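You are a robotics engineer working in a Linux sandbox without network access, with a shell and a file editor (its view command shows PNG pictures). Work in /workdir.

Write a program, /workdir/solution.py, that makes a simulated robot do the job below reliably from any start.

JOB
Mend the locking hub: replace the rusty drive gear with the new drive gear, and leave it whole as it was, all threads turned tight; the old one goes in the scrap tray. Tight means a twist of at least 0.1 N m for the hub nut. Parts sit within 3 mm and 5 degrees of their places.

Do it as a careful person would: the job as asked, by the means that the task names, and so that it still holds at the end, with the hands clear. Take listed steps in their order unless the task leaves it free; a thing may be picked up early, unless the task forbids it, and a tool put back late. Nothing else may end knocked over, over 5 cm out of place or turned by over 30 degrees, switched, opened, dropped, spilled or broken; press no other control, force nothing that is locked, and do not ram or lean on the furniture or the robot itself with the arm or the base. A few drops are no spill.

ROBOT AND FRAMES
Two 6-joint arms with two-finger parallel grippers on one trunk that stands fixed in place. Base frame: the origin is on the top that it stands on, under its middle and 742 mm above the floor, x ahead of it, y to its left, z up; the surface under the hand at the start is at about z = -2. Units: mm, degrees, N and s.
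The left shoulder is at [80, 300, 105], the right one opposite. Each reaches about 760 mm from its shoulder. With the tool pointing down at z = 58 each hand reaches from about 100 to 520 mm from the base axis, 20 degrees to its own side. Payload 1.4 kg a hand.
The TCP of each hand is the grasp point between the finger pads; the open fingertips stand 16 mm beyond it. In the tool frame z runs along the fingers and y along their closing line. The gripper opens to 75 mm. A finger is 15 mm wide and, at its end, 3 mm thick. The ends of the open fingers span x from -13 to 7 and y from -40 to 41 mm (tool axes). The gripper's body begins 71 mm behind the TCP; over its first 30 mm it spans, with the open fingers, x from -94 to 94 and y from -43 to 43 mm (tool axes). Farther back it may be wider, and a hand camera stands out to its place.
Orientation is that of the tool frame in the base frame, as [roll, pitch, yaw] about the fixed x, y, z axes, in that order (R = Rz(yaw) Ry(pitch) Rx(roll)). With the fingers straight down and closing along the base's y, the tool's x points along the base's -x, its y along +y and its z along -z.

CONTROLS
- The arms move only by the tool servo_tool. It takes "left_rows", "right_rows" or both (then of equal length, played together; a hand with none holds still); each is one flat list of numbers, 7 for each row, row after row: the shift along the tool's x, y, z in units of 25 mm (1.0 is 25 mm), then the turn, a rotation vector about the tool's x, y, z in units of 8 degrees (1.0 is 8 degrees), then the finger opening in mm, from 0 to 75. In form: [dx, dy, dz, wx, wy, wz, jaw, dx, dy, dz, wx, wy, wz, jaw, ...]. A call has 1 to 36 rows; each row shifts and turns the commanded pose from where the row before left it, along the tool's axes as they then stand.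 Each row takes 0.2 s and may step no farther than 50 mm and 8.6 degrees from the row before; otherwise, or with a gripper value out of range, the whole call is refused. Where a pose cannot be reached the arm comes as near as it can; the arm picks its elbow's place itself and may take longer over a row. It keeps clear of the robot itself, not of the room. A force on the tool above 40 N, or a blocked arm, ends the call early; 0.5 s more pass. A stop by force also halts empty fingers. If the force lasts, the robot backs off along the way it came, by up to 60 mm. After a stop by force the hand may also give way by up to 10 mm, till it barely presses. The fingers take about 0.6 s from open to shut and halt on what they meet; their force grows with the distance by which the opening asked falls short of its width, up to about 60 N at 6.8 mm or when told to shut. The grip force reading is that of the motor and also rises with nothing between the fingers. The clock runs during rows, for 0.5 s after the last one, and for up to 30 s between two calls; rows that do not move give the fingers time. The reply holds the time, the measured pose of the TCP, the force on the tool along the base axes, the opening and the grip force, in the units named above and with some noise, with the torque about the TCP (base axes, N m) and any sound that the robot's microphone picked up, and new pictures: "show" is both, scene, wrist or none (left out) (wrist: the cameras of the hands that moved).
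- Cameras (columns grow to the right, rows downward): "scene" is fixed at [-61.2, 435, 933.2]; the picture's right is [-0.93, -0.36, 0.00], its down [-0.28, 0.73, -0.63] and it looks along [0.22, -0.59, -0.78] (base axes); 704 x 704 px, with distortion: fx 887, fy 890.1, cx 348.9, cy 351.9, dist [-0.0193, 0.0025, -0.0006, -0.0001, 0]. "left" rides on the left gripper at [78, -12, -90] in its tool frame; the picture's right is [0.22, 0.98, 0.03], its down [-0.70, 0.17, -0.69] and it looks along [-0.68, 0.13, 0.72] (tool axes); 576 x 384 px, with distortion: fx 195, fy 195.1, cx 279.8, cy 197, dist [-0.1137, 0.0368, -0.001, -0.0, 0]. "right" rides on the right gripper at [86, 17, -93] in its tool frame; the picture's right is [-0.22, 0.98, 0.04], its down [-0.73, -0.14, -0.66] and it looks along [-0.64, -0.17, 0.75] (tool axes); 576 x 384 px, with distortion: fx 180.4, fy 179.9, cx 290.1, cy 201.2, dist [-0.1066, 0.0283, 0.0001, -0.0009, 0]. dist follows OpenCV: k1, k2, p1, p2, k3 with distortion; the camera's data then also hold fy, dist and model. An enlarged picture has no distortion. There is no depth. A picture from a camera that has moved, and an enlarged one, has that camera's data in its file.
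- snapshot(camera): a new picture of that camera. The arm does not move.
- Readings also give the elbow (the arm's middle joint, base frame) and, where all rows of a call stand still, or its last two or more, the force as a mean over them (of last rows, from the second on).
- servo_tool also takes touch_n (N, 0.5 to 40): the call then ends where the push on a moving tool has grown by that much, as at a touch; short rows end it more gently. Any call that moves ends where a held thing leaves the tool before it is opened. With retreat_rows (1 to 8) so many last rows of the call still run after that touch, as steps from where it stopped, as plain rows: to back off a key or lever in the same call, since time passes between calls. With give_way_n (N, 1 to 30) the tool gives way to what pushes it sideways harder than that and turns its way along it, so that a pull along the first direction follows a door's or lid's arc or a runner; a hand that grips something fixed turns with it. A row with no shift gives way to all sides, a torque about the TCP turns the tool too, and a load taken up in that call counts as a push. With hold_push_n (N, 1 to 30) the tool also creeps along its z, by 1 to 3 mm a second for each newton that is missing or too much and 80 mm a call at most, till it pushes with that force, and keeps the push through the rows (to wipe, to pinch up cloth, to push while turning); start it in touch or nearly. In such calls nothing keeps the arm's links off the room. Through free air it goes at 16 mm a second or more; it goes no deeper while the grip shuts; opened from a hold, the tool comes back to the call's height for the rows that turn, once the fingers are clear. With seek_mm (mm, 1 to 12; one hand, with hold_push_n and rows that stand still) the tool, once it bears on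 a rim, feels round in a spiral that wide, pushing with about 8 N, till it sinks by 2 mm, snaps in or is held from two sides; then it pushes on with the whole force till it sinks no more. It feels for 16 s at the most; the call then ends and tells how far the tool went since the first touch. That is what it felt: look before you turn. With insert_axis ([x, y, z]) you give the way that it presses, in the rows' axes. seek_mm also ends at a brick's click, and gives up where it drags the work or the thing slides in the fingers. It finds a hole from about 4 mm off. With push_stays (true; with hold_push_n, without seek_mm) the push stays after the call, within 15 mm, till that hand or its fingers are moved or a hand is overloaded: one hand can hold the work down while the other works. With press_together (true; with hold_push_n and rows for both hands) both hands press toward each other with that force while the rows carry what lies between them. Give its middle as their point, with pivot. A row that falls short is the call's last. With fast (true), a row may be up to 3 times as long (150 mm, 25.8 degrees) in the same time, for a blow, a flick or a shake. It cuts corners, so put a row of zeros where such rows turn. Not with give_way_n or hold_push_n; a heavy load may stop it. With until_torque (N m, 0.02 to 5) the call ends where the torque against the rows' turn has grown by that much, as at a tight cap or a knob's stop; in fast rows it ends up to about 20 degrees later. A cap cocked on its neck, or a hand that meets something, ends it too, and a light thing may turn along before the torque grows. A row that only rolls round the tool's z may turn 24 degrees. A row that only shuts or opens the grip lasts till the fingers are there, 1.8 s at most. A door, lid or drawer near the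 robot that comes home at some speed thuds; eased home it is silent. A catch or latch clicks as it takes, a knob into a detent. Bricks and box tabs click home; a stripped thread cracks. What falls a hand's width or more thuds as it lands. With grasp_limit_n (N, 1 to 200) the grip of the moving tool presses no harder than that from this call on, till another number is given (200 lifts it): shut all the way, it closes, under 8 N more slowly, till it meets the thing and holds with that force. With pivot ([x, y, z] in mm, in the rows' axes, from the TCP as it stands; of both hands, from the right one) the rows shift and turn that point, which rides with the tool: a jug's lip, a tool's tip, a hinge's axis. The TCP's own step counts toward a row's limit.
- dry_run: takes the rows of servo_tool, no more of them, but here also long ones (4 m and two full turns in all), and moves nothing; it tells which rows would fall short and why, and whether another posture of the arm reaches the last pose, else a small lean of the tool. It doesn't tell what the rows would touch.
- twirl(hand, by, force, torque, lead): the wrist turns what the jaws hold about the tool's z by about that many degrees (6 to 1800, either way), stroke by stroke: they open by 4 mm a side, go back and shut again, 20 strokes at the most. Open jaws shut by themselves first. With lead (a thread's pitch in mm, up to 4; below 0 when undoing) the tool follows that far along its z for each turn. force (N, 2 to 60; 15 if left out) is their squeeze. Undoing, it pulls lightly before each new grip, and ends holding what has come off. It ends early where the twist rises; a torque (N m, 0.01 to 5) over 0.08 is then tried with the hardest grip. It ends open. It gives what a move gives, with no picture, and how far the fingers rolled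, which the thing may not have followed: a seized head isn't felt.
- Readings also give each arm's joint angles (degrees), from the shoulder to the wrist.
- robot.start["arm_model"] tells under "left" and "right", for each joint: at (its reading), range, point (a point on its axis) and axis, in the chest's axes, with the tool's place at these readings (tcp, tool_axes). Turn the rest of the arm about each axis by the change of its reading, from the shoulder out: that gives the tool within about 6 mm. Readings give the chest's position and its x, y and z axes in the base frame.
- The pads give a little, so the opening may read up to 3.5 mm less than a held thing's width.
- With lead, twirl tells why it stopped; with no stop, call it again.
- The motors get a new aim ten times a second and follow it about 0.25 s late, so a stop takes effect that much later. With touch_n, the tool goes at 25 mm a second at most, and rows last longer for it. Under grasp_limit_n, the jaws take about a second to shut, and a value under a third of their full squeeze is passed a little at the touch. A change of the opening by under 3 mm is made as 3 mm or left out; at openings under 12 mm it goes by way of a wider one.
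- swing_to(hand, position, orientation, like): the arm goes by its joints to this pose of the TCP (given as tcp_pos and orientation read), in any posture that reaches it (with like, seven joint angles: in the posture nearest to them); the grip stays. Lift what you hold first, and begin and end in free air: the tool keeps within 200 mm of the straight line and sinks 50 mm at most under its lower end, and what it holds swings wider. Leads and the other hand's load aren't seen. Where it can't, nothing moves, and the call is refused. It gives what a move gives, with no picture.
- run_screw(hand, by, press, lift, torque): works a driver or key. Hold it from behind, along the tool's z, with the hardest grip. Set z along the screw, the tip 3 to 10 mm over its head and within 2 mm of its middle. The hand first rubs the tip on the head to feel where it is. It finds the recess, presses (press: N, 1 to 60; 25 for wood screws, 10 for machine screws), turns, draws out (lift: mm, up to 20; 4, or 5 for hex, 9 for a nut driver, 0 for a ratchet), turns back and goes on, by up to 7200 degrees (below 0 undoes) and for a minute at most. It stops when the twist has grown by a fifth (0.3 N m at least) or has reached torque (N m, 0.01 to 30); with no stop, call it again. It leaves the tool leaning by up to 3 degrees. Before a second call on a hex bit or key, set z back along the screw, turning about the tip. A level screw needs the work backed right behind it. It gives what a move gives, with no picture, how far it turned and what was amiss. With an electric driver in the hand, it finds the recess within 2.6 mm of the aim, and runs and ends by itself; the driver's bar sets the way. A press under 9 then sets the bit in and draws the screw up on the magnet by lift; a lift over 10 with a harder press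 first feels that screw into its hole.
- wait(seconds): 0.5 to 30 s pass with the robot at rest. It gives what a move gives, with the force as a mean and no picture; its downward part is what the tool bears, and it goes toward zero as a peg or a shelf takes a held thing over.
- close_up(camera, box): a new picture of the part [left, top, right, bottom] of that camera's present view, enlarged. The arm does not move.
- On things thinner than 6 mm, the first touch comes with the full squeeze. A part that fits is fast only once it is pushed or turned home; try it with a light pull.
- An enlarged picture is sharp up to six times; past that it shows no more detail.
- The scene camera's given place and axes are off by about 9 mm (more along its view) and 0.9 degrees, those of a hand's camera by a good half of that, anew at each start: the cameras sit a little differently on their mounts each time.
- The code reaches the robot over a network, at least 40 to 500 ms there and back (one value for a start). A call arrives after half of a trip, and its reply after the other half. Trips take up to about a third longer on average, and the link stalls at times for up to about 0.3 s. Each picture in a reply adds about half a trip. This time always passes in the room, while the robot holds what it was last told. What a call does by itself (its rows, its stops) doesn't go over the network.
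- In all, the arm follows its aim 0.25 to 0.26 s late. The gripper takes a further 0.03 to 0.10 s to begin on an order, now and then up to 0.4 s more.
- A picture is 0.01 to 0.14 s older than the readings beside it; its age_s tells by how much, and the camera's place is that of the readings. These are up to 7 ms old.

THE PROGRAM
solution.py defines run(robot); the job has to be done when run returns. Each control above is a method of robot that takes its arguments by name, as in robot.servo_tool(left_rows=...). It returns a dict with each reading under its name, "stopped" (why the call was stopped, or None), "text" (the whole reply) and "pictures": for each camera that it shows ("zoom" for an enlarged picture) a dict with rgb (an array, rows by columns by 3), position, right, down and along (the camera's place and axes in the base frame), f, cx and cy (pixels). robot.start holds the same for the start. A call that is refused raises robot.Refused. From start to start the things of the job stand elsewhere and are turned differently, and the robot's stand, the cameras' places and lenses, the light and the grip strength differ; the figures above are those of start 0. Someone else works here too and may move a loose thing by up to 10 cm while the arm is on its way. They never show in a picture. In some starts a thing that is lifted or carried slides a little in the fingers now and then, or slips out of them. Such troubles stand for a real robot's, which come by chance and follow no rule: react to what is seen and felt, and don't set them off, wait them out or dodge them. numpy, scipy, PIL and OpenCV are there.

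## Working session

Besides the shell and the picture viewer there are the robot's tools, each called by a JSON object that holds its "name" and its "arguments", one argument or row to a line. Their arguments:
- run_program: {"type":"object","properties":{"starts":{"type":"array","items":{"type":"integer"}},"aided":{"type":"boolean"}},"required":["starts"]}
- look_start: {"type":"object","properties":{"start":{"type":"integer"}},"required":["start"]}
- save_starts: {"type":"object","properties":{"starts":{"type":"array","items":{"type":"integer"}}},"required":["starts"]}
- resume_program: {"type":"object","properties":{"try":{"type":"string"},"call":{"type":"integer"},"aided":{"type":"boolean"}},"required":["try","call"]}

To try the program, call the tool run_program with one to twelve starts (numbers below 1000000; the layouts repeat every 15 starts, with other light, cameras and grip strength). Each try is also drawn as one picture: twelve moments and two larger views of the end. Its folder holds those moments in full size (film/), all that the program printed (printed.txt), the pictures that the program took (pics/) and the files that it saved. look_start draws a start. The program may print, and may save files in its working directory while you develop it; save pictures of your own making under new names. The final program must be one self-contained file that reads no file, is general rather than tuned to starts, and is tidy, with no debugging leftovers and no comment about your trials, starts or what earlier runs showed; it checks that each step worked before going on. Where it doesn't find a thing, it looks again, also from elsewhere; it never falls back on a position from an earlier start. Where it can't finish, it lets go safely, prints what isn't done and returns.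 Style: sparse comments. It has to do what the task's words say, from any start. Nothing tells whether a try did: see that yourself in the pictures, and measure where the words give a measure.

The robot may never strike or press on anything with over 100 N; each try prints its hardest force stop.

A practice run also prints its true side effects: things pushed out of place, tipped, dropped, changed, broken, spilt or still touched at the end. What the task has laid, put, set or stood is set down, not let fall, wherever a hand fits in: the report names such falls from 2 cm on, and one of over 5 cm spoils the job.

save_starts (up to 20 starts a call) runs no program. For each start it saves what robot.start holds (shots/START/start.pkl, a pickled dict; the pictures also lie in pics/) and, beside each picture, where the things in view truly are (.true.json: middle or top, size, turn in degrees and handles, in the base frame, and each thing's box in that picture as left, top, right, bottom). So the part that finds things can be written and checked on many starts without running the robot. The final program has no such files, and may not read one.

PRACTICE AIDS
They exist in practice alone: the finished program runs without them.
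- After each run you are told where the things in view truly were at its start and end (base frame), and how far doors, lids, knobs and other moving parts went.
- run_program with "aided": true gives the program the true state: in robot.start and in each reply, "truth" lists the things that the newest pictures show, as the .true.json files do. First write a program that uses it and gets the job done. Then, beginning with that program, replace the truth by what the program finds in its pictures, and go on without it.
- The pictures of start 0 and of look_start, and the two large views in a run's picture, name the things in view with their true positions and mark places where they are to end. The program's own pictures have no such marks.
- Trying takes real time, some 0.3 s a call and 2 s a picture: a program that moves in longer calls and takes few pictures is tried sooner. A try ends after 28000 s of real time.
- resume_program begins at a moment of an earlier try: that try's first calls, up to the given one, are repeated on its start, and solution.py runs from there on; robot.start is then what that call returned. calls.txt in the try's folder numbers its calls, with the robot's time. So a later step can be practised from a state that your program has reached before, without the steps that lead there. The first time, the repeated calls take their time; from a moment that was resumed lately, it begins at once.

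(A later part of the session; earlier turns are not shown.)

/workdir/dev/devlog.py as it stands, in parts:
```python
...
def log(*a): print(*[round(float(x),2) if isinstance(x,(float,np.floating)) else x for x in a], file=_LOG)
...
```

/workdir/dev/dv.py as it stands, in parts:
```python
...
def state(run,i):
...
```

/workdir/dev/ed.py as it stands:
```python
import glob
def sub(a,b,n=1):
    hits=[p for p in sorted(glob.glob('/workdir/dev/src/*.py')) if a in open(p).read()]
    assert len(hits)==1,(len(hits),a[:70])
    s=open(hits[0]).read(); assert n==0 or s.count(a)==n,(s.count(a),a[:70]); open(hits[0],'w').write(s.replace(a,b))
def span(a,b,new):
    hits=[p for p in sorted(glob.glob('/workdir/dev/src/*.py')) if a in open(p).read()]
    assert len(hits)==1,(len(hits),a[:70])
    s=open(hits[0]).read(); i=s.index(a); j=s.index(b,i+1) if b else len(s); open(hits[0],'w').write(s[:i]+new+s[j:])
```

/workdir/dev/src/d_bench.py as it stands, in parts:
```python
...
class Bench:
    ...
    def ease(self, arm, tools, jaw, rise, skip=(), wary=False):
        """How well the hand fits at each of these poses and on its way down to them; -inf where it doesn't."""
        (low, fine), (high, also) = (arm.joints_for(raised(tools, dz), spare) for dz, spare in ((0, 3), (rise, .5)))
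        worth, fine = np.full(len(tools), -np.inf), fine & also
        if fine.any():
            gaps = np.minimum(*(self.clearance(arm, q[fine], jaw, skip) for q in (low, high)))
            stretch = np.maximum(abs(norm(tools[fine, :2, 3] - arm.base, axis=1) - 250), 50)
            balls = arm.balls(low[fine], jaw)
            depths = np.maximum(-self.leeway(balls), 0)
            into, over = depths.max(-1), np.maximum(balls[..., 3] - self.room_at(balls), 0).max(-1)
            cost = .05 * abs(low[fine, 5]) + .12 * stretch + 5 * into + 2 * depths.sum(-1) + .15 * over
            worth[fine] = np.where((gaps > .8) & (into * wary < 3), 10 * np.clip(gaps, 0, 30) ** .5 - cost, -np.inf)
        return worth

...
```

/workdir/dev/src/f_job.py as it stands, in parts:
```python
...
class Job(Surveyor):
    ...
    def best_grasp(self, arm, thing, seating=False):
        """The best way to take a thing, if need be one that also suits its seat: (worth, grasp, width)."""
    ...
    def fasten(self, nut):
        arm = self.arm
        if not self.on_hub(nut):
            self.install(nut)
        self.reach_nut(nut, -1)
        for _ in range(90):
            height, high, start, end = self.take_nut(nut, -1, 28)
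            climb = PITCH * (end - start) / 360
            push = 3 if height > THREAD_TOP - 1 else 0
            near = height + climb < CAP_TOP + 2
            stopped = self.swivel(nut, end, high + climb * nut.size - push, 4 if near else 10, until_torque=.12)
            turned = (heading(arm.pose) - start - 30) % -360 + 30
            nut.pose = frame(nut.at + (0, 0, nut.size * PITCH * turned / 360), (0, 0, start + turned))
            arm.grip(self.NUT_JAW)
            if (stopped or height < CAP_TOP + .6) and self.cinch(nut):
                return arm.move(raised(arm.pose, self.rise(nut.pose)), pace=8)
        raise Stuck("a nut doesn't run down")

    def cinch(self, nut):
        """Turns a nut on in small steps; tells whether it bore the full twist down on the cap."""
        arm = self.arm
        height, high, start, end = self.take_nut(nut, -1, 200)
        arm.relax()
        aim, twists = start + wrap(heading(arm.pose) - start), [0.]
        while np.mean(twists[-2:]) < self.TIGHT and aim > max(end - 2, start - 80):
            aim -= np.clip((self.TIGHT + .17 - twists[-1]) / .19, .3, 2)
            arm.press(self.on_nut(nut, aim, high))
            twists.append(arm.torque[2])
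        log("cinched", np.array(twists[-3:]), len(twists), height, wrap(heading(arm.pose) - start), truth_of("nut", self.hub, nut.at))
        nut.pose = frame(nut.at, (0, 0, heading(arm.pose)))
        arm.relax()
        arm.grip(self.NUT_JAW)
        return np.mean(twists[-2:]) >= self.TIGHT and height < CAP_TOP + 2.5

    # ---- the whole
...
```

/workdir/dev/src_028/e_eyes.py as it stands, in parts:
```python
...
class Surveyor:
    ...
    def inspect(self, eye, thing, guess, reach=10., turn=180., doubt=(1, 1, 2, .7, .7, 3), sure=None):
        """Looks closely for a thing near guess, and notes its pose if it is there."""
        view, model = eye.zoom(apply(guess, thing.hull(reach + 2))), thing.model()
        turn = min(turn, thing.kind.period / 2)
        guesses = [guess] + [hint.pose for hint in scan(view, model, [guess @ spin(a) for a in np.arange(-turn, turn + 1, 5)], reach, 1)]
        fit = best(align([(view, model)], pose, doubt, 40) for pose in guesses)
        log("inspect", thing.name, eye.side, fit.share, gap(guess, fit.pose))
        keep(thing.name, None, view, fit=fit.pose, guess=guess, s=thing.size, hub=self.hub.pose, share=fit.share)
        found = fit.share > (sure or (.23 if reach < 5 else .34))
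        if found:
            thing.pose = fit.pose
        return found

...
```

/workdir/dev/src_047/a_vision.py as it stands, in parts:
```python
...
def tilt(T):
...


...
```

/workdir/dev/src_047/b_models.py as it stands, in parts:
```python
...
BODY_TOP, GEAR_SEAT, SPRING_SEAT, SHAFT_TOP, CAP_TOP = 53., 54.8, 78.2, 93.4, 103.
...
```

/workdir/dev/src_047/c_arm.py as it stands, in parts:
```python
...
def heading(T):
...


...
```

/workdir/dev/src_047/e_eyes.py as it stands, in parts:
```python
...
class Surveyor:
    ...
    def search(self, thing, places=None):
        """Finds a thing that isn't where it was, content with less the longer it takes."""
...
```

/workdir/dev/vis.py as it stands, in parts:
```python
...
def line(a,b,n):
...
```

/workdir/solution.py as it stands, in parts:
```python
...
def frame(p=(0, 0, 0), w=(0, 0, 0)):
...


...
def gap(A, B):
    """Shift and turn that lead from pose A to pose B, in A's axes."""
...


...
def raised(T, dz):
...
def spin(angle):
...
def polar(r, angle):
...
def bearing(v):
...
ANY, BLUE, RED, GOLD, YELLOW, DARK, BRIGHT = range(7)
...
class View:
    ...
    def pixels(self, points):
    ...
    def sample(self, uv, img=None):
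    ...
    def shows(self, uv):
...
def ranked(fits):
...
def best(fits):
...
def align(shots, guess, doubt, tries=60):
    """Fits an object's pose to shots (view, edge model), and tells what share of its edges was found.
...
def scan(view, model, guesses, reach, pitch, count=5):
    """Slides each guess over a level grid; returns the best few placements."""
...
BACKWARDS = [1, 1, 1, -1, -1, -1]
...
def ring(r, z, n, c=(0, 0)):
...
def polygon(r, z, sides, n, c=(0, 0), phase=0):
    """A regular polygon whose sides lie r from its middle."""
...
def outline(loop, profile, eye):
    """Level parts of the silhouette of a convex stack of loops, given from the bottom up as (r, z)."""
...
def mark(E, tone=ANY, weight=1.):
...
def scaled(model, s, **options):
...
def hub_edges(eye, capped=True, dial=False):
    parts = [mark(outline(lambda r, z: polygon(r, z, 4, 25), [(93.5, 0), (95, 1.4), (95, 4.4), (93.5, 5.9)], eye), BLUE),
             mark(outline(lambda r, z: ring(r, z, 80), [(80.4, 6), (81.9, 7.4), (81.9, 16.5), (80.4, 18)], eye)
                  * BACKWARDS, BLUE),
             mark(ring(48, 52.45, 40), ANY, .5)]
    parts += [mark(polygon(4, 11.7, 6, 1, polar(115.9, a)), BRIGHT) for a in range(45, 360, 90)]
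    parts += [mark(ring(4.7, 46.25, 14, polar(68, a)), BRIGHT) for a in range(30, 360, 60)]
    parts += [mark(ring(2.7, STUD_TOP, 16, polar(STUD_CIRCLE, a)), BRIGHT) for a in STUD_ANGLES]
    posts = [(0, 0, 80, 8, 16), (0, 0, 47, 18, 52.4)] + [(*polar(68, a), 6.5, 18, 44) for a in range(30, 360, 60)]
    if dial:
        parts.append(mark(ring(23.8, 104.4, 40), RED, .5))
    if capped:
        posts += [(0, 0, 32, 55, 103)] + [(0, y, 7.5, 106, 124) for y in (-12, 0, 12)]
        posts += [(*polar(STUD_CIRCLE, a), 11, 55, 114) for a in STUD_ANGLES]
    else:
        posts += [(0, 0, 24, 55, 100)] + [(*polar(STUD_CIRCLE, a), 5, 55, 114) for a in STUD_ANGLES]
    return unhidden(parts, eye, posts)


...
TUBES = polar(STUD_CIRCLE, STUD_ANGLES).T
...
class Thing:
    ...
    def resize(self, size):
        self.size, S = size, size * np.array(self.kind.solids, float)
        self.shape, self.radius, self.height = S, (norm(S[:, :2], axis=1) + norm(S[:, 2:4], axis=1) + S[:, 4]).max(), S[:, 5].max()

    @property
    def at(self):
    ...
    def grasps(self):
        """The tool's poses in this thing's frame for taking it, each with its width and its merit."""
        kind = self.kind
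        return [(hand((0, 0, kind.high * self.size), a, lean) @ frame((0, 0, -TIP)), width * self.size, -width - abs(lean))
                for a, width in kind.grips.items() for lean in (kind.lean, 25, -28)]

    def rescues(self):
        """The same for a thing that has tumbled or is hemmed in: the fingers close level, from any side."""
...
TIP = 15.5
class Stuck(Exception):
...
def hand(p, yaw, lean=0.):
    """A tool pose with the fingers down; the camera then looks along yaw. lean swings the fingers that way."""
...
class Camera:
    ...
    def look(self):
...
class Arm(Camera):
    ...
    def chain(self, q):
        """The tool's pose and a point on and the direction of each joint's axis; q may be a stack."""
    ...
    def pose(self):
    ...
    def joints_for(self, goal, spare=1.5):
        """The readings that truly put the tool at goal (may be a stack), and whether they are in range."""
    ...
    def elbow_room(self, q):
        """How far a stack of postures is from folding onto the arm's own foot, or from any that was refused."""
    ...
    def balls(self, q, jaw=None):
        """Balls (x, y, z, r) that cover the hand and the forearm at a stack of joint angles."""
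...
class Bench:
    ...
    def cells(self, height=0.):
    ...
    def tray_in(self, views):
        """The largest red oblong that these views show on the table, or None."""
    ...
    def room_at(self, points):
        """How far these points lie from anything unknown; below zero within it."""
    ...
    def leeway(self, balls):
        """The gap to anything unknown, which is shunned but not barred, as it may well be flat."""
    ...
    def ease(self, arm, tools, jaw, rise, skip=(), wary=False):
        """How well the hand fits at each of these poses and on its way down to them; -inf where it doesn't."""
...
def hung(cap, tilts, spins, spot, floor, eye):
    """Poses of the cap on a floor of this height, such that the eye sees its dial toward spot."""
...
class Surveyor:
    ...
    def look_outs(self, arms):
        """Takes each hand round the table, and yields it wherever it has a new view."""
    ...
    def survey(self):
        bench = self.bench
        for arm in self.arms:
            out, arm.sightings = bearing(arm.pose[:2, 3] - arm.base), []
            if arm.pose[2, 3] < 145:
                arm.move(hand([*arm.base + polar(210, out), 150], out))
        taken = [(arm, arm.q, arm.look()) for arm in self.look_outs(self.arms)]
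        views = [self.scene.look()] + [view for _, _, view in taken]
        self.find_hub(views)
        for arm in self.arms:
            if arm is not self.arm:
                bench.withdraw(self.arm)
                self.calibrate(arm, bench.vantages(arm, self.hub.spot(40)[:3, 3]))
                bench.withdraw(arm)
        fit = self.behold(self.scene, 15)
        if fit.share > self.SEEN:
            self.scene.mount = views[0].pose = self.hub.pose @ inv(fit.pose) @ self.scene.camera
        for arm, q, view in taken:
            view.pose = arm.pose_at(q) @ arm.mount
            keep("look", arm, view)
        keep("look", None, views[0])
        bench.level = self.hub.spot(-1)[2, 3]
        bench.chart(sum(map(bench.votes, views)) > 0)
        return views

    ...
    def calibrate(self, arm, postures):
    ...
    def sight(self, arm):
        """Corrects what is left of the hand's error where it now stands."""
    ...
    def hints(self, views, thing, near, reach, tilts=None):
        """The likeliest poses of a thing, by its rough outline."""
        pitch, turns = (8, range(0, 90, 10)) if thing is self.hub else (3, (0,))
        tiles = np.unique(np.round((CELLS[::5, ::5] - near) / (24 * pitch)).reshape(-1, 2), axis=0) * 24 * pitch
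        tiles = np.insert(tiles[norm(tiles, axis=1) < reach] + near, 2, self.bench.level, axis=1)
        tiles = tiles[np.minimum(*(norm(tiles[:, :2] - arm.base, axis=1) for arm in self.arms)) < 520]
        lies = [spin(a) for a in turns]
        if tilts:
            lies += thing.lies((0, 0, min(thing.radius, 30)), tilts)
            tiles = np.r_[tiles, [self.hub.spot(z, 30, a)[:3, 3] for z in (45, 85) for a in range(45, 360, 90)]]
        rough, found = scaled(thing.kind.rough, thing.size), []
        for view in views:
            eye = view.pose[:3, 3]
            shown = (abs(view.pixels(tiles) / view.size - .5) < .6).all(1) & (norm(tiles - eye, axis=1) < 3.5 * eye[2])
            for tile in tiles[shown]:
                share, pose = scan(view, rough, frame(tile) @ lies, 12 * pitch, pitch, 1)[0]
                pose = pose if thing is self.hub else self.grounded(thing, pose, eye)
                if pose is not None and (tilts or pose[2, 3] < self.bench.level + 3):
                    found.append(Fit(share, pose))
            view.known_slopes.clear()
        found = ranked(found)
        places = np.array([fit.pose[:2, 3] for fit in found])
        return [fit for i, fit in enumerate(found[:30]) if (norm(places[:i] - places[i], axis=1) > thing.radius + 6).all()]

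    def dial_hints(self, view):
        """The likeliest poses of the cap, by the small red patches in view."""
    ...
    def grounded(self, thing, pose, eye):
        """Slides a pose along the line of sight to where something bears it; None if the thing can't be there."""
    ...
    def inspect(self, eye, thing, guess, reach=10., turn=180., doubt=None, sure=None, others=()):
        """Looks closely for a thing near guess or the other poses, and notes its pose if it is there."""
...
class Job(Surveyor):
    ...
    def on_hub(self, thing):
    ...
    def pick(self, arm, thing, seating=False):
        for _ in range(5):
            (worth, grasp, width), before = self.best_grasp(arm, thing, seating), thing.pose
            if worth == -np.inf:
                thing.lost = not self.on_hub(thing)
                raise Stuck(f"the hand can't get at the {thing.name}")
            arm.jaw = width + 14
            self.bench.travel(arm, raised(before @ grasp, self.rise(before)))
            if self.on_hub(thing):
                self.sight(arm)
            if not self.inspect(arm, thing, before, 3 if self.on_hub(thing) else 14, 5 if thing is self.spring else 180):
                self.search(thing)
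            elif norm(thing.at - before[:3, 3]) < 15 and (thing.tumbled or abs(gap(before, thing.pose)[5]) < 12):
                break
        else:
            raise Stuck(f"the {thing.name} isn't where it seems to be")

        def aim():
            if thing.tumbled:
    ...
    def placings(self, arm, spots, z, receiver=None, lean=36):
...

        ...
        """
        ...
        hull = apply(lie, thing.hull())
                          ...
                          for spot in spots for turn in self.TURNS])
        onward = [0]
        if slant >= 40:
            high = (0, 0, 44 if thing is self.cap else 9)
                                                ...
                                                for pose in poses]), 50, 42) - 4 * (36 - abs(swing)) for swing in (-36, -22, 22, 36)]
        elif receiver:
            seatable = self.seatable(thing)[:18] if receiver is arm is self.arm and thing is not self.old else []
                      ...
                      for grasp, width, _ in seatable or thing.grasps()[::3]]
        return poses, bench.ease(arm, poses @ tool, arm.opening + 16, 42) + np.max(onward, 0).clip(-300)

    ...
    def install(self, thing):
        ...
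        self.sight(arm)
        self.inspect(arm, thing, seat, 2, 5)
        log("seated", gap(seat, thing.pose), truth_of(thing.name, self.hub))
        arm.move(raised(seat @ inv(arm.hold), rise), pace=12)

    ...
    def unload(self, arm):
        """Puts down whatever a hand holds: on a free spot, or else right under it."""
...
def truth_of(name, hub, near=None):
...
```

View /workdir/dev/t.png

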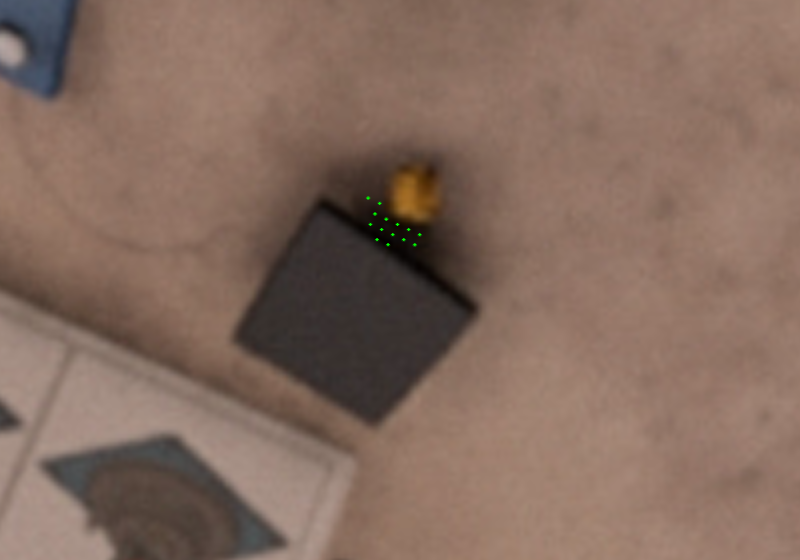

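```bash
cd /workdir/dev; sed -i 's/5 \* into + 2 \* depths.sum(-1)/5 * into + WW * depths.sum(-1)/' src/d_bench.py; cat > c16.py <<'E'
import dv
from dv import *
for run in sorted(os.listdir('../runs')):
    if run[:3] not in('039','043','047'): continue
    j=state(run,1); t=j.new; o=[]
    for w in (0,7):
        dv.WW=w
        c=max(j.arms,key=lambda a:j.best_grasp(a,t)[0]+40*(a is j.arm)); s=j.best_grasp(j.arm,t,True); g=s if s[1] is not None else j.best_grasp(c,t)
        o.append(('seat' if s[1] is not None else c.side,round(g[0]),int(heading(g[1])),round(180-tilt(g[1])),round(g[2])))
    if o[0]!=o[1]: print(run,o)
E
python3 c16.py
```

```text
(no output)
```

```bash
cd /workdir/dev; sed -i 's/WW \* depths/7 * depths/' src/d_bench.py; python3 - <<'E'
import glob,re,numpy as np
np.set_printoptions(precision=2,suppress=True)
R={}
for f in glob.glob('../runs/0[34][3789]_*/log.txt'):
    if f.split('/')[2][:3] not in('037','039','043','047'): continue
    L=open(f).read().split('\n')
    for i,l in enumerate(L):
        if l.startswith('seated'):
            m=re.match(r'inspect (.*) (left|right) ([\d.]+)',L[i-1]); g=np.array(re.search(r'\[(.*?)\]',l).group(1).split(),float)
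            R.setdefault(m.group(1),[]).append([float(m.group(3)),np.hypot(*g[:2]),g[2],np.hypot(*g[3:5]),g[5]])
for k,v in R.items(): v=np.array(v); print(k,len(v),'min',v.min(0),'max',v.max(0),'p5',np.percentile(v[:,0],5))
E
./rel /tmp/r.py; awk 'length>125{print FILENAME": "FNR": "length}' src/*.py; python3 - <<'E'
import ast,collections
src=open('/tmp/r.py').read(); T=ast.parse(src)
names=collections.Counter(n.id for n in ast.walk(T) if isinstance(n,ast.Name) and isinstance(n.ctx,ast.Load)); attrs=collections.Counter(n.attr for n in ast.walk(T) if isinstance(n,ast.Attribute) and isinstance(n.ctx,ast.Load))
for n in ast.walk(T):
    if isinstance(n,(ast.FunctionDef,ast.ClassDef)) and not names[n.name] and not attrs[n.name] and not n.name.startswith('__'): print('unused def',n.name)
    if isinstance(n,ast.Attribute) and isinstance(n.ctx,ast.Store) and not attrs[n.attr]: print('unused attr',n.attr)
    if isinstance(n,ast.FunctionDef):
        st={m.id for m in ast.walk(n) if isinstance(m,ast.Name) and isinstance(m.ctx,ast.Store)}|{a.arg for a in n.args.args}; ld={m.id for m in ast.walk(n) if isinstance(m,ast.Name) and isinstance(m.ctx,ast.Load)}
        if st-ld-{'_','self'}: print(n.name,st-ld-{'_','self'})
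for n in T.body:
    if isinstance(n,ast.Assign):
        for m in ast.walk(n.targets[0]):
            if isinstance(m,ast.Name) and not names[m.id]: print('unused',m.id)
import builtins
defined={n.id for n in ast.walk(T) if isinstance(n,ast.Name) and isinstance(n.ctx,ast.Store)}|{n.name for n in ast.walk(T) if isinstance(n,(ast.FunctionDef,ast.ClassDef))}|{n.arg for n in ast.walk(T) if isinstance(n,ast.arg)}|{(a.asname or a.name) for n in ast.walk(T) if isinstance(n,(ast.Import,ast.ImportFrom)) for a in n.names}
print('undefined',set(names)-defined-set(dir(builtins)))
E
```

```text
new gear 35 min [ 0.3   0.17 -0.85  0.07 -0.4 ] max [0.61 1.94 0.63 0.65 0.39] p5 0.31
spring 35 min [ 0.54  0.09  0.04  0.05 -2.14] max [0.64 1.19 0.76 0.57 2.05] p5 0.554
cap 35 min [ 0.48  0.11 -0.42  0.04 -0.63] max [0.63 0.67 0.32 0.27 0.68] p5 0.517
nut 105 min [ 0.54  0.02 -1.25  0.04 -2.78] max [0.78 0.64 1.2  0.9  3.05] p5 0.56
/tmp/r.py 1942 lines; longest 135 []
src/b_models.py: 82: 133
src/b_models.py: 88: 133
src/b_models.py: 181: 131
src/d_bench.py: 8: 127
src/d_bench.py: 172: 126
src/e_eyes.py: 122: 134
src/e_eyes.py: 185: 132
src/e_eyes.py: 253: 134
src/e_eyes.py: 258: 130
src/e_eyes.py: 273: 162
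src/e_eyes.py: 274: 136
src/e_eyes.py: 301: 127
src/e_eyes.py: 306: 161
src/f_job.py: 40: 131
src/f_job.py: 85: 133
src/f_job.py: 186: 133
src/f_job.py: 235: 132
src/f_job.py: 404: 145
src/f_job.py: 458: 134
src/f_job.py: 511: 135
undefined set()
```

```bash
cd /workdir/dev; awk 'length>120 && !/^ +(log|keep)\(/{print FILENAME":"FNR":"$0}' src/*.py | sed 's/src\///'
```

```text
b_models.py:39:    parts = [mark(outline(lambda r, z: polygon(r, z, 4, 25), [(93.5, 0), (95, 1.4), (95, 4.4), (93.5, 5.9)], eye), BLUE),
b_models.py:82:CAP_GREY = np.vstack([ring(r, z, n, c) for z in (6, 18, 30, 42) for r, n, c in [(22, 8, (0, 0))] + [(4, 2, tube) for tube in TUBES]])
b_models.py:88:    grip += [stroke([[x, y, 53], [x, y, 66]], 5) for x in (-5.4, 5.4) for y in (-15.5, 15.5) if (eye[0] / x > 1) != (eye[1] / y > 1)]
b_models.py:181:        self.shape, self.radius, self.height = S, (norm(S[:, :2], axis=1) + norm(S[:, 2:4], axis=1) + S[:, 4]).max(), S[:, 5].max()
b_models.py:223:        return [(hand((0, 0, kind.high * self.size), a, lean) @ frame((0, 0, -TIP)), width * self.size, -width - abs(lean))
d_bench.py:8:ROBOT = np.array([(0, 0, 0, 0, 64, 60, 0), (0, 0, 0, 0, 52, 120, 0), (-15, 0, 0, 0, 34, 330, 0), (-50, 0, 20, 20, 25, 2000, 0)]
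d_bench.py:29:    legs = [np.linspace(a, b, int(abs((b - a) / [5, 5, 5, 5, 5, 7]).max()) + 2)[1:] for a, b in zip(postures, postures[1:])]
d_bench.py:79:            tray |= np.minimum(*(view.sample(uv, red) * view.shows(uv) for uv in map(view.pixels, map(self.cells, (5, 28)))))
d_bench.py:118:        return np.min([(gaps - balls[..., 3]).min(-1), np.maximum(self.leeway(balls).min(-1), 3.5), arm.elbow_room(q)], 0)
d_bench.py:172:        hops, fine = arm.joints_for([raised(pose, line[:, 2, 3].max() + dz - pose[2, 3]) for pose in line for dz in (12, 25)])
e_eyes.py:11:        return best(align([(view, model)], hint.pose, doubt, 24) for hint in scan(view, model, guesses, reach, pitch, count))
e_eyes.py:122:                above = (arm.joints_for(frame(hub.at + (0, 0, z), (*polar(lean + more, out - 90), 0)) @ hand((0, 0, 0), out + yaw))[0]
e_eyes.py:185:            hints = scan(shots[0][0], scaled(hub_rough, hub.size), [hub.pose @ spin(a) for a in range(-12, 13, 4)], 4 * doubt, 4, 2)
e_eyes.py:227:        return [fit for i, fit in enumerate(found[:30]) if (norm(places[:i] - places[i], axis=1) > thing.radius + 6).all()]
e_eyes.py:236:                poses = [self.grounded(cap, pose, eye) for pose in hung(cap, {0: 7, 90: 20, 158: 5}, [0], spot, level, eye)]
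e_eyes.py:253:        return frame(points[first] - middle) @ pose if first and bench.room_at(points[first]) > -max(36, 1.5 * thing.radius) else None
e_eyes.py:258:        turn, doubt = min(turn, thing.kind.period / 2), doubt or ((2, 2, 2, 5, 5, 8) if tilt(guess) > 5 else (1, 1, 2, .7, .7, 3))
e_eyes.py:301:                hints = self.dial_hints(view)[:3] + (self.hints([view], thing, near, reach, {90: 16})[:2] if count > 2 else [])
e_eyes.py:320:        tray = bench.tray_in(views) or bench.tray_in([eye.look() for eye in chain(self.look_outs(self.arms), [self.scene])])
f_job.py:40:        return norm(thing.at[:2] - thing.seat[:2, 3]) < 4 and not thing.tumbled and all(arm.load is not thing for arm in self.arms)
f_job.py:76:            if not self.inspect(arm, thing, before, 3 if self.on_hub(thing) else 14, 5 if thing is self.spring else 180):
f_job.py:85:                return min((thing.pose @ other for other, _, _ in thing.rescues()), key=lambda tool: norm(gap(tool, before @ grasp)))
f_job.py:185:            onward = [bench.ease(arm, np.array([hand(pose[:3, 3] + high, bearing(pose[:3, 2]) + 180 * (swing > 0), swing)
f_job.py:186:                                                for pose in poses]), 50, 42) - 4 * (36 - abs(swing)) for swing in (-36, -22, 22, 36)]
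f_job.py:235:            if carrier is arm or not (carrier or thing.tumbled or self.best_grasp(arm, thing, thing is not self.old)[0] == -np.inf):
f_job.py:511:        for action in (self.back_off, *(lambda arm=arm: self.unload(arm) for arm in self.arms), self.back_off, self.bench.stand_clear):
```

```bash
cd /workdir/dev; cat > e49.py <<'E'
from ed import *
span('''    parts = [mark(outline(lambda r, z: polygon(r, z, 4, 25)''','''    parts += [mark(polygon(4, 11.7''','''    plate = outline(lambda r, z: polygon(r, z, 4, 25), [(93.5, 0), (95, 1.4), (95, 4.4), (93.5, 5.9)], eye)
    flange = outline(lambda r, z: ring(r, z, 80), [(80.4, 6), (81.9, 7.4), (81.9, 16.5), (80.4, 18)], eye)
    parts = [mark(plate, BLUE), mark(flange * BACKWARDS, BLUE), mark(ring(48, 52.45, 40), ANY, .5)]
''')
sub('''CAP_GREY = np.vstack([ring(r, z, n, c) for z in (6, 18, 30, 42) for r, n, c in [(22, 8, (0, 0))] + [(4, 2, tube) for tube in TUBES]])''',
'''CAP_GREY = np.vstack([ring(r, z, n, c) for z in (6, 18, 30, 42)
                      for r, n, c in [(22, 8, (0, 0))] + [(4, 2, tube) for tube in TUBES]])''')
sub(''' for x in (-5.4, 5.4) for y in (-15.5, 15.5) if (eye''',''' for x in (-5.4, 5.4) for y in (-15.5, 15.5)
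             if (eye''')
sub('''        self.size, S = size, size * np.array(self.kind.solids, float)
        self.shape, self.radius, self.height = S, (norm(S[:, :2], axis=1) + norm(S[:, 2:4], axis=1) + S[:, 4]).max(), S[:, 5].max()
''','''        self.size, self.shape = size, size * np.array(self.kind.solids, float)
        x, y, a, b, r, top = self.shape.T
        self.radius, self.height = (np.hypot(x, y) + np.hypot(a, b) + r).max(), top.max()
''')
sub('''        kind = self.kind
        return [(hand((0, 0, kind.high * self.size), a, lean) @ frame((0, 0, -TIP)), width * self.size, -width - abs(lean))
''','''        kind, tips = self.kind, (0, 0, self.kind.high * self.size)
        return [(hand(tips, a, lean) @ frame((0, 0, -TIP)), width * self.size, -width - abs(lean))
''')
sub('''ROBOT = np.array([(0, 0, 0, 0, 64, 60, 0), (0, 0, 0, 0, 52, 120, 0), (-15, 0, 0, 0, 34, 330, 0), (-50, 0, 20, 20, 25, 2000, 0)]
''','''ROBOT = np.array([(0, 0, 0, 0, 64, 60, 0), (0, 0, 0, 0, 52, 120, 0),
                  (-15, 0, 0, 0, 34, 330, 0), (-50, 0, 20, 20, 25, 2000, 0)]
''')
sub('''    legs = [np.linspace(a, b, int(abs((b - a) / [5, 5, 5, 5, 5, 7]).max()) + 2)[1:] for a, b in zip(postures, postures[1:])]
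''','''    legs = [np.linspace(a, b, int(abs((b - a) / [5, 5, 5, 5, 5, 7]).max()) + 2)[1:]
            for a, b in zip(postures, postures[1:])]
''')
sub('''            tray |= np.minimum(*(view.sample(uv, red) * view.shows(uv) for uv in map(view.pixels, map(self.cells, (5, 28)))))
''','''            floor_and_rim = (view.pixels(self.cells(z)) for z in (5, 28))
            tray |= np.minimum(*(view.sample(uv, red) * view.shows(uv) for uv in floor_and_rim))
''')
sub('''        return np.min([(gaps - balls[..., 3]).min(-1), np.maximum(self.leeway(balls).min(-1), 3.5), arm.elbow_room(q)], 0)
''','''        return np.min([(gaps - balls[..., 3]).min(-1), self.leeway(balls).min(-1).clip(3.5), arm.elbow_room(q)], 0)
''')
sub('''        hops, fine = arm.joints_for([raised(pose, line[:, 2, 3].max() + dz - pose[2, 3]) for pose in line for dz in (12, 25)])
''','''        top = line[:, 2, 3].max()
        hops, fine = arm.joints_for([raised(pose, top + dz - pose[2, 3]) for pose in line for dz in (12, 25)])
''')
sub('''        return best(align([(view, model)], hint.pose, doubt, 24) for hint in scan(view, model, guesses, reach, pitch, count))
''','''        hints = scan(view, model, guesses, reach, pitch, count)
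        return best(align([(view, model)], hint.pose, doubt, 24) for hint in hints)
''')
sub('''                above = (arm.joints_for(frame(hub.at + (0, 0, z), (*polar(lean + more, out - 90), 0)) @ hand((0, 0, 0), out + yaw))[0]
                         for z, yaw, more in ((208, 0, 15), (183, 65, 7), (183, -65, 7), (172, 0, 5)))
                if lean < 25 and self.calibrate(arm, above):
''','''                above = [frame(hub.at + (0, 0, z), (*polar(lean + more, out - 90), 0)) @ hand((0, 0, 0), out + yaw)
                         for z, yaw, more in ((208, 0, 15), (183, 65, 7), (183, -65, 7), (172, 0, 5))]
                if lean < 25 and self.calibrate(arm, (arm.joints_for(pose)[0] for pose in above)):
''' if False else '''                above = (frame(hub.at + (0, 0, z), (*polar(lean + more, out - 90), 0)) @ hand((0, 0, 0), out + yaw)
                         for z, yaw, more in ((208, 0, 15), (183, 65, 7), (183, -65, 7), (172, 0, 5)))
                if lean < 25 and self.calibrate(arm, (arm.joints_for(pose)[0] for pose in above)):
''')
sub('''            hints = scan(shots[0][0], scaled(hub_rough, hub.size), [hub.pose @ spin(a) for a in range(-12, 13, 4)], 4 * doubt, 4, 2)
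''','''            spun = [hub.pose @ spin(a) for a in range(-12, 13, 4)]
            hints = scan(shots[0][0], scaled(hub_rough, hub.size), spun, 4 * doubt, 4, 2)
''')
sub('''        return [fit for i, fit in enumerate(found[:30]) if (norm(places[:i] - places[i], axis=1) > thing.radius + 6).all()]
''','''        return [fit for i, fit in enumerate(found) if (norm(places[:i] - places[i], axis=1) > thing.radius + 6).all()]
''')
sub("        found = ranked(found)\n","        found = ranked(found)[:30]\n")
sub('''                poses = [self.grounded(cap, pose, eye) for pose in hung(cap, {0: 7, 90: 20, 158: 5}, [0], spot, level, eye)]
                poses = [pose for pose in poses if pose is not None]
''','''                lies = hung(cap, {0: 7, 90: 20, 158: 5}, [0], spot, level, eye)
                poses = [pose for lie in lies if (pose := self.grounded(cap, lie, eye)) is not None]
''')
sub('''        return frame(points[first] - middle) @ pose if first and bench.room_at(points[first]) > -max(36, 1.5 * thing.radius) else None
''','''        if not first or bench.room_at(points[first]) <= -max(36, 1.5 * thing.radius):
            return None
        return frame(points[first] - middle) @ pose
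''')
sub('''        turn, doubt = min(turn, thing.kind.period / 2), doubt or ((2, 2, 2, 5, 5, 8) if tilt(guess) > 5 else (1, 1, 2, .7, .7, 3))
''','''        turn = min(turn, thing.kind.period / 2)
        doubt = doubt or ((2, 2, 2, 5, 5, 8) if tilt(guess) > 5 else (1, 1, 2, .7, .7, 3))
''')
sub('''                hints = self.dial_hints(view)[:3] + (self.hints([view], thing, near, reach, {90: 16})[:2] if count > 2 else [])
''','''                hints = self.dial_hints(view)[:3]
                if count > 2:
                    hints += self.hints([view], thing, near, reach, {90: 16})[:2]
''')
sub('''        bench = self.bench
        tray = bench.tray_in(views) or bench.tray_in([eye.look() for eye in chain(self.look_outs(self.arms), [self.scene])])
''','''        bench, eyes = self.bench, chain(self.look_outs(self.arms), [self.scene])
        tray = bench.tray_in(views) or bench.tray_in([eye.look() for eye in eyes])
''')
sub('''        return norm(thing.at[:2] - thing.seat[:2, 3]) < 4 and not thing.tumbled and all(arm.load is not thing for arm in self.arms)
''','''        held = any(arm.load is thing for arm in self.arms)
        return norm(thing.at[:2] - thing.seat[:2, 3]) < 4 and not thing.tumbled and not held
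''')
sub('''            if self.on_hub(thing):
                self.sight(arm)
            if not self.inspect(arm, thing, before, 3 if self.on_hub(thing) else 14, 5 if thing is self.spring else 180):
''','''            if seated := self.on_hub(thing):
                self.sight(arm)
            if not self.inspect(arm, thing, before, 3 if seated else 14, 5 if thing is self.spring else 180):
''')
sub('''                return min((thing.pose @ other for other, _, _ in thing.rescues()), key=lambda tool: norm(gap(tool, before @ grasp)))
''','''                tools = [thing.pose @ other for other, _, _ in thing.rescues()]
                return min(tools, key=lambda tool: norm(gap(tool, before @ grasp)))
''')
span('''        onward = [0]
        if slant >= 40:''','''        elif receiver:''','''        onward = []
        if slant >= 40:
            high = (0, 0, 44 if thing is self.cap else 9)
            for swing in (-36, -22, 22, 36):
                tools = [hand(pose[:3, 3] + high, bearing(pose[:3, 2]) + 180 * (swing > 0), swing) for pose in poses]
                onward.append(bench.ease(arm, np.array(tools), 50, 42) - 4 * (36 - abs(swing)))
''')
sub("np.max(onward, 0).clip(-300)","np.max(onward or [0], 0).clip(-300)")
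sub('''            if carrier is arm or not (carrier or thing.tumbled or self.best_grasp(arm, thing, thing is not self.old)[0] == -np.inf):
                return
            if not carrier:
''','''            if carrier is arm:
                return
            if not carrier:
                if not thing.tumbled and self.best_grasp(arm, thing, seating=thing is not self.old)[0] > -np.inf:
                    return
''')
sub('''        for action in (self.back_off, *(lambda arm=arm: self.unload(arm) for arm in self.arms), self.back_off, self.bench.stand_clear):
''','''        unloads = [lambda arm=arm: self.unload(arm) for arm in self.arms]
        for action in (self.back_off, *unloads, self.back_off, self.bench.stand_clear):
''')
sub('''        self.inspect(arm, thing, seat, 2, 5)
        log("seated", gap(seat, thing.pose), truth_of(thing.name, self.hub))
''','''        thing.lost = not self.inspect(arm, thing, seat, 2, 5)
        log("seated", gap(seat, thing.pose), truth_of(thing.name, self.hub))
        if thing.lost or norm(thing.at - seat[:3, 3]) > 3.5:
            raise Stuck(f"the {thing.name} isn't on its seat")
''')
E
python3 e49.py; ./rel; cat ../solution.py | grep -n "#" | grep -v "^.*# ----"
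```

```text
/workdir/solution.py 1963 lines; longest 120 []
303:# An edge sample is a point, its tangent, a weight and the tone on its inner (left) side.
399:# Sizes of the hub and its parts at scale 1. Each frame has its origin under the thing's middle.
544:# A solid is (x, y, half length, half width, rounding, top). grips gives the width for each heading of
545:# the hand and high the fingertips' height there; waist is where a tumbled thing is taken, wall a ring's
546:# thickness, and entry the height in the hub at which the fit begins.
718:    # Expected size of the joints' offsets, of their sag and of the mounting's shift and turn.
720:    # How far each joint trails its aim.
913:# The robot's own mast and shoulders, with the room that it keeps round them, as solids with their yaw added.
949:    # Postures to pass through: distance from the shoulder, height and lean.
951:    # Anything unknown is taken to rise steeply from its near side, in terraces at these depths.
```

```bash
cd /workdir/dev; python3 - <<'E'
from ed import *
sub('''            if (stopped or height < CAP_TOP + .6) and self.cinch(nut):
''','''            if (stopped or height < CAP_TOP + .6) and (twist := self.cinch(nut)) >= self.TIGHT:
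                print(f"Nut {self.nuts.index(nut) + 1} is tight at {twist:.2f} N m.")
''')
sub('''"""Turns a nut on in small steps; tells whether it bore the full twist down on the cap."""''','''"""Turns a nut on in small steps; returns the twist that it bore, or 0 if it isn't down on the cap."""''')
sub('''        return np.mean(twists[-2:]) >= self.TIGHT and height < CAP_TOP + 2.5
''','''        return np.mean(twists[-2:]) if height < CAP_TOP + 2.5 else 0.
''')
E
./rel; rm -rf src_048; cp -r src src_048
```

```text
/workdir/solution.py 1964 lines; longest 120 []
```

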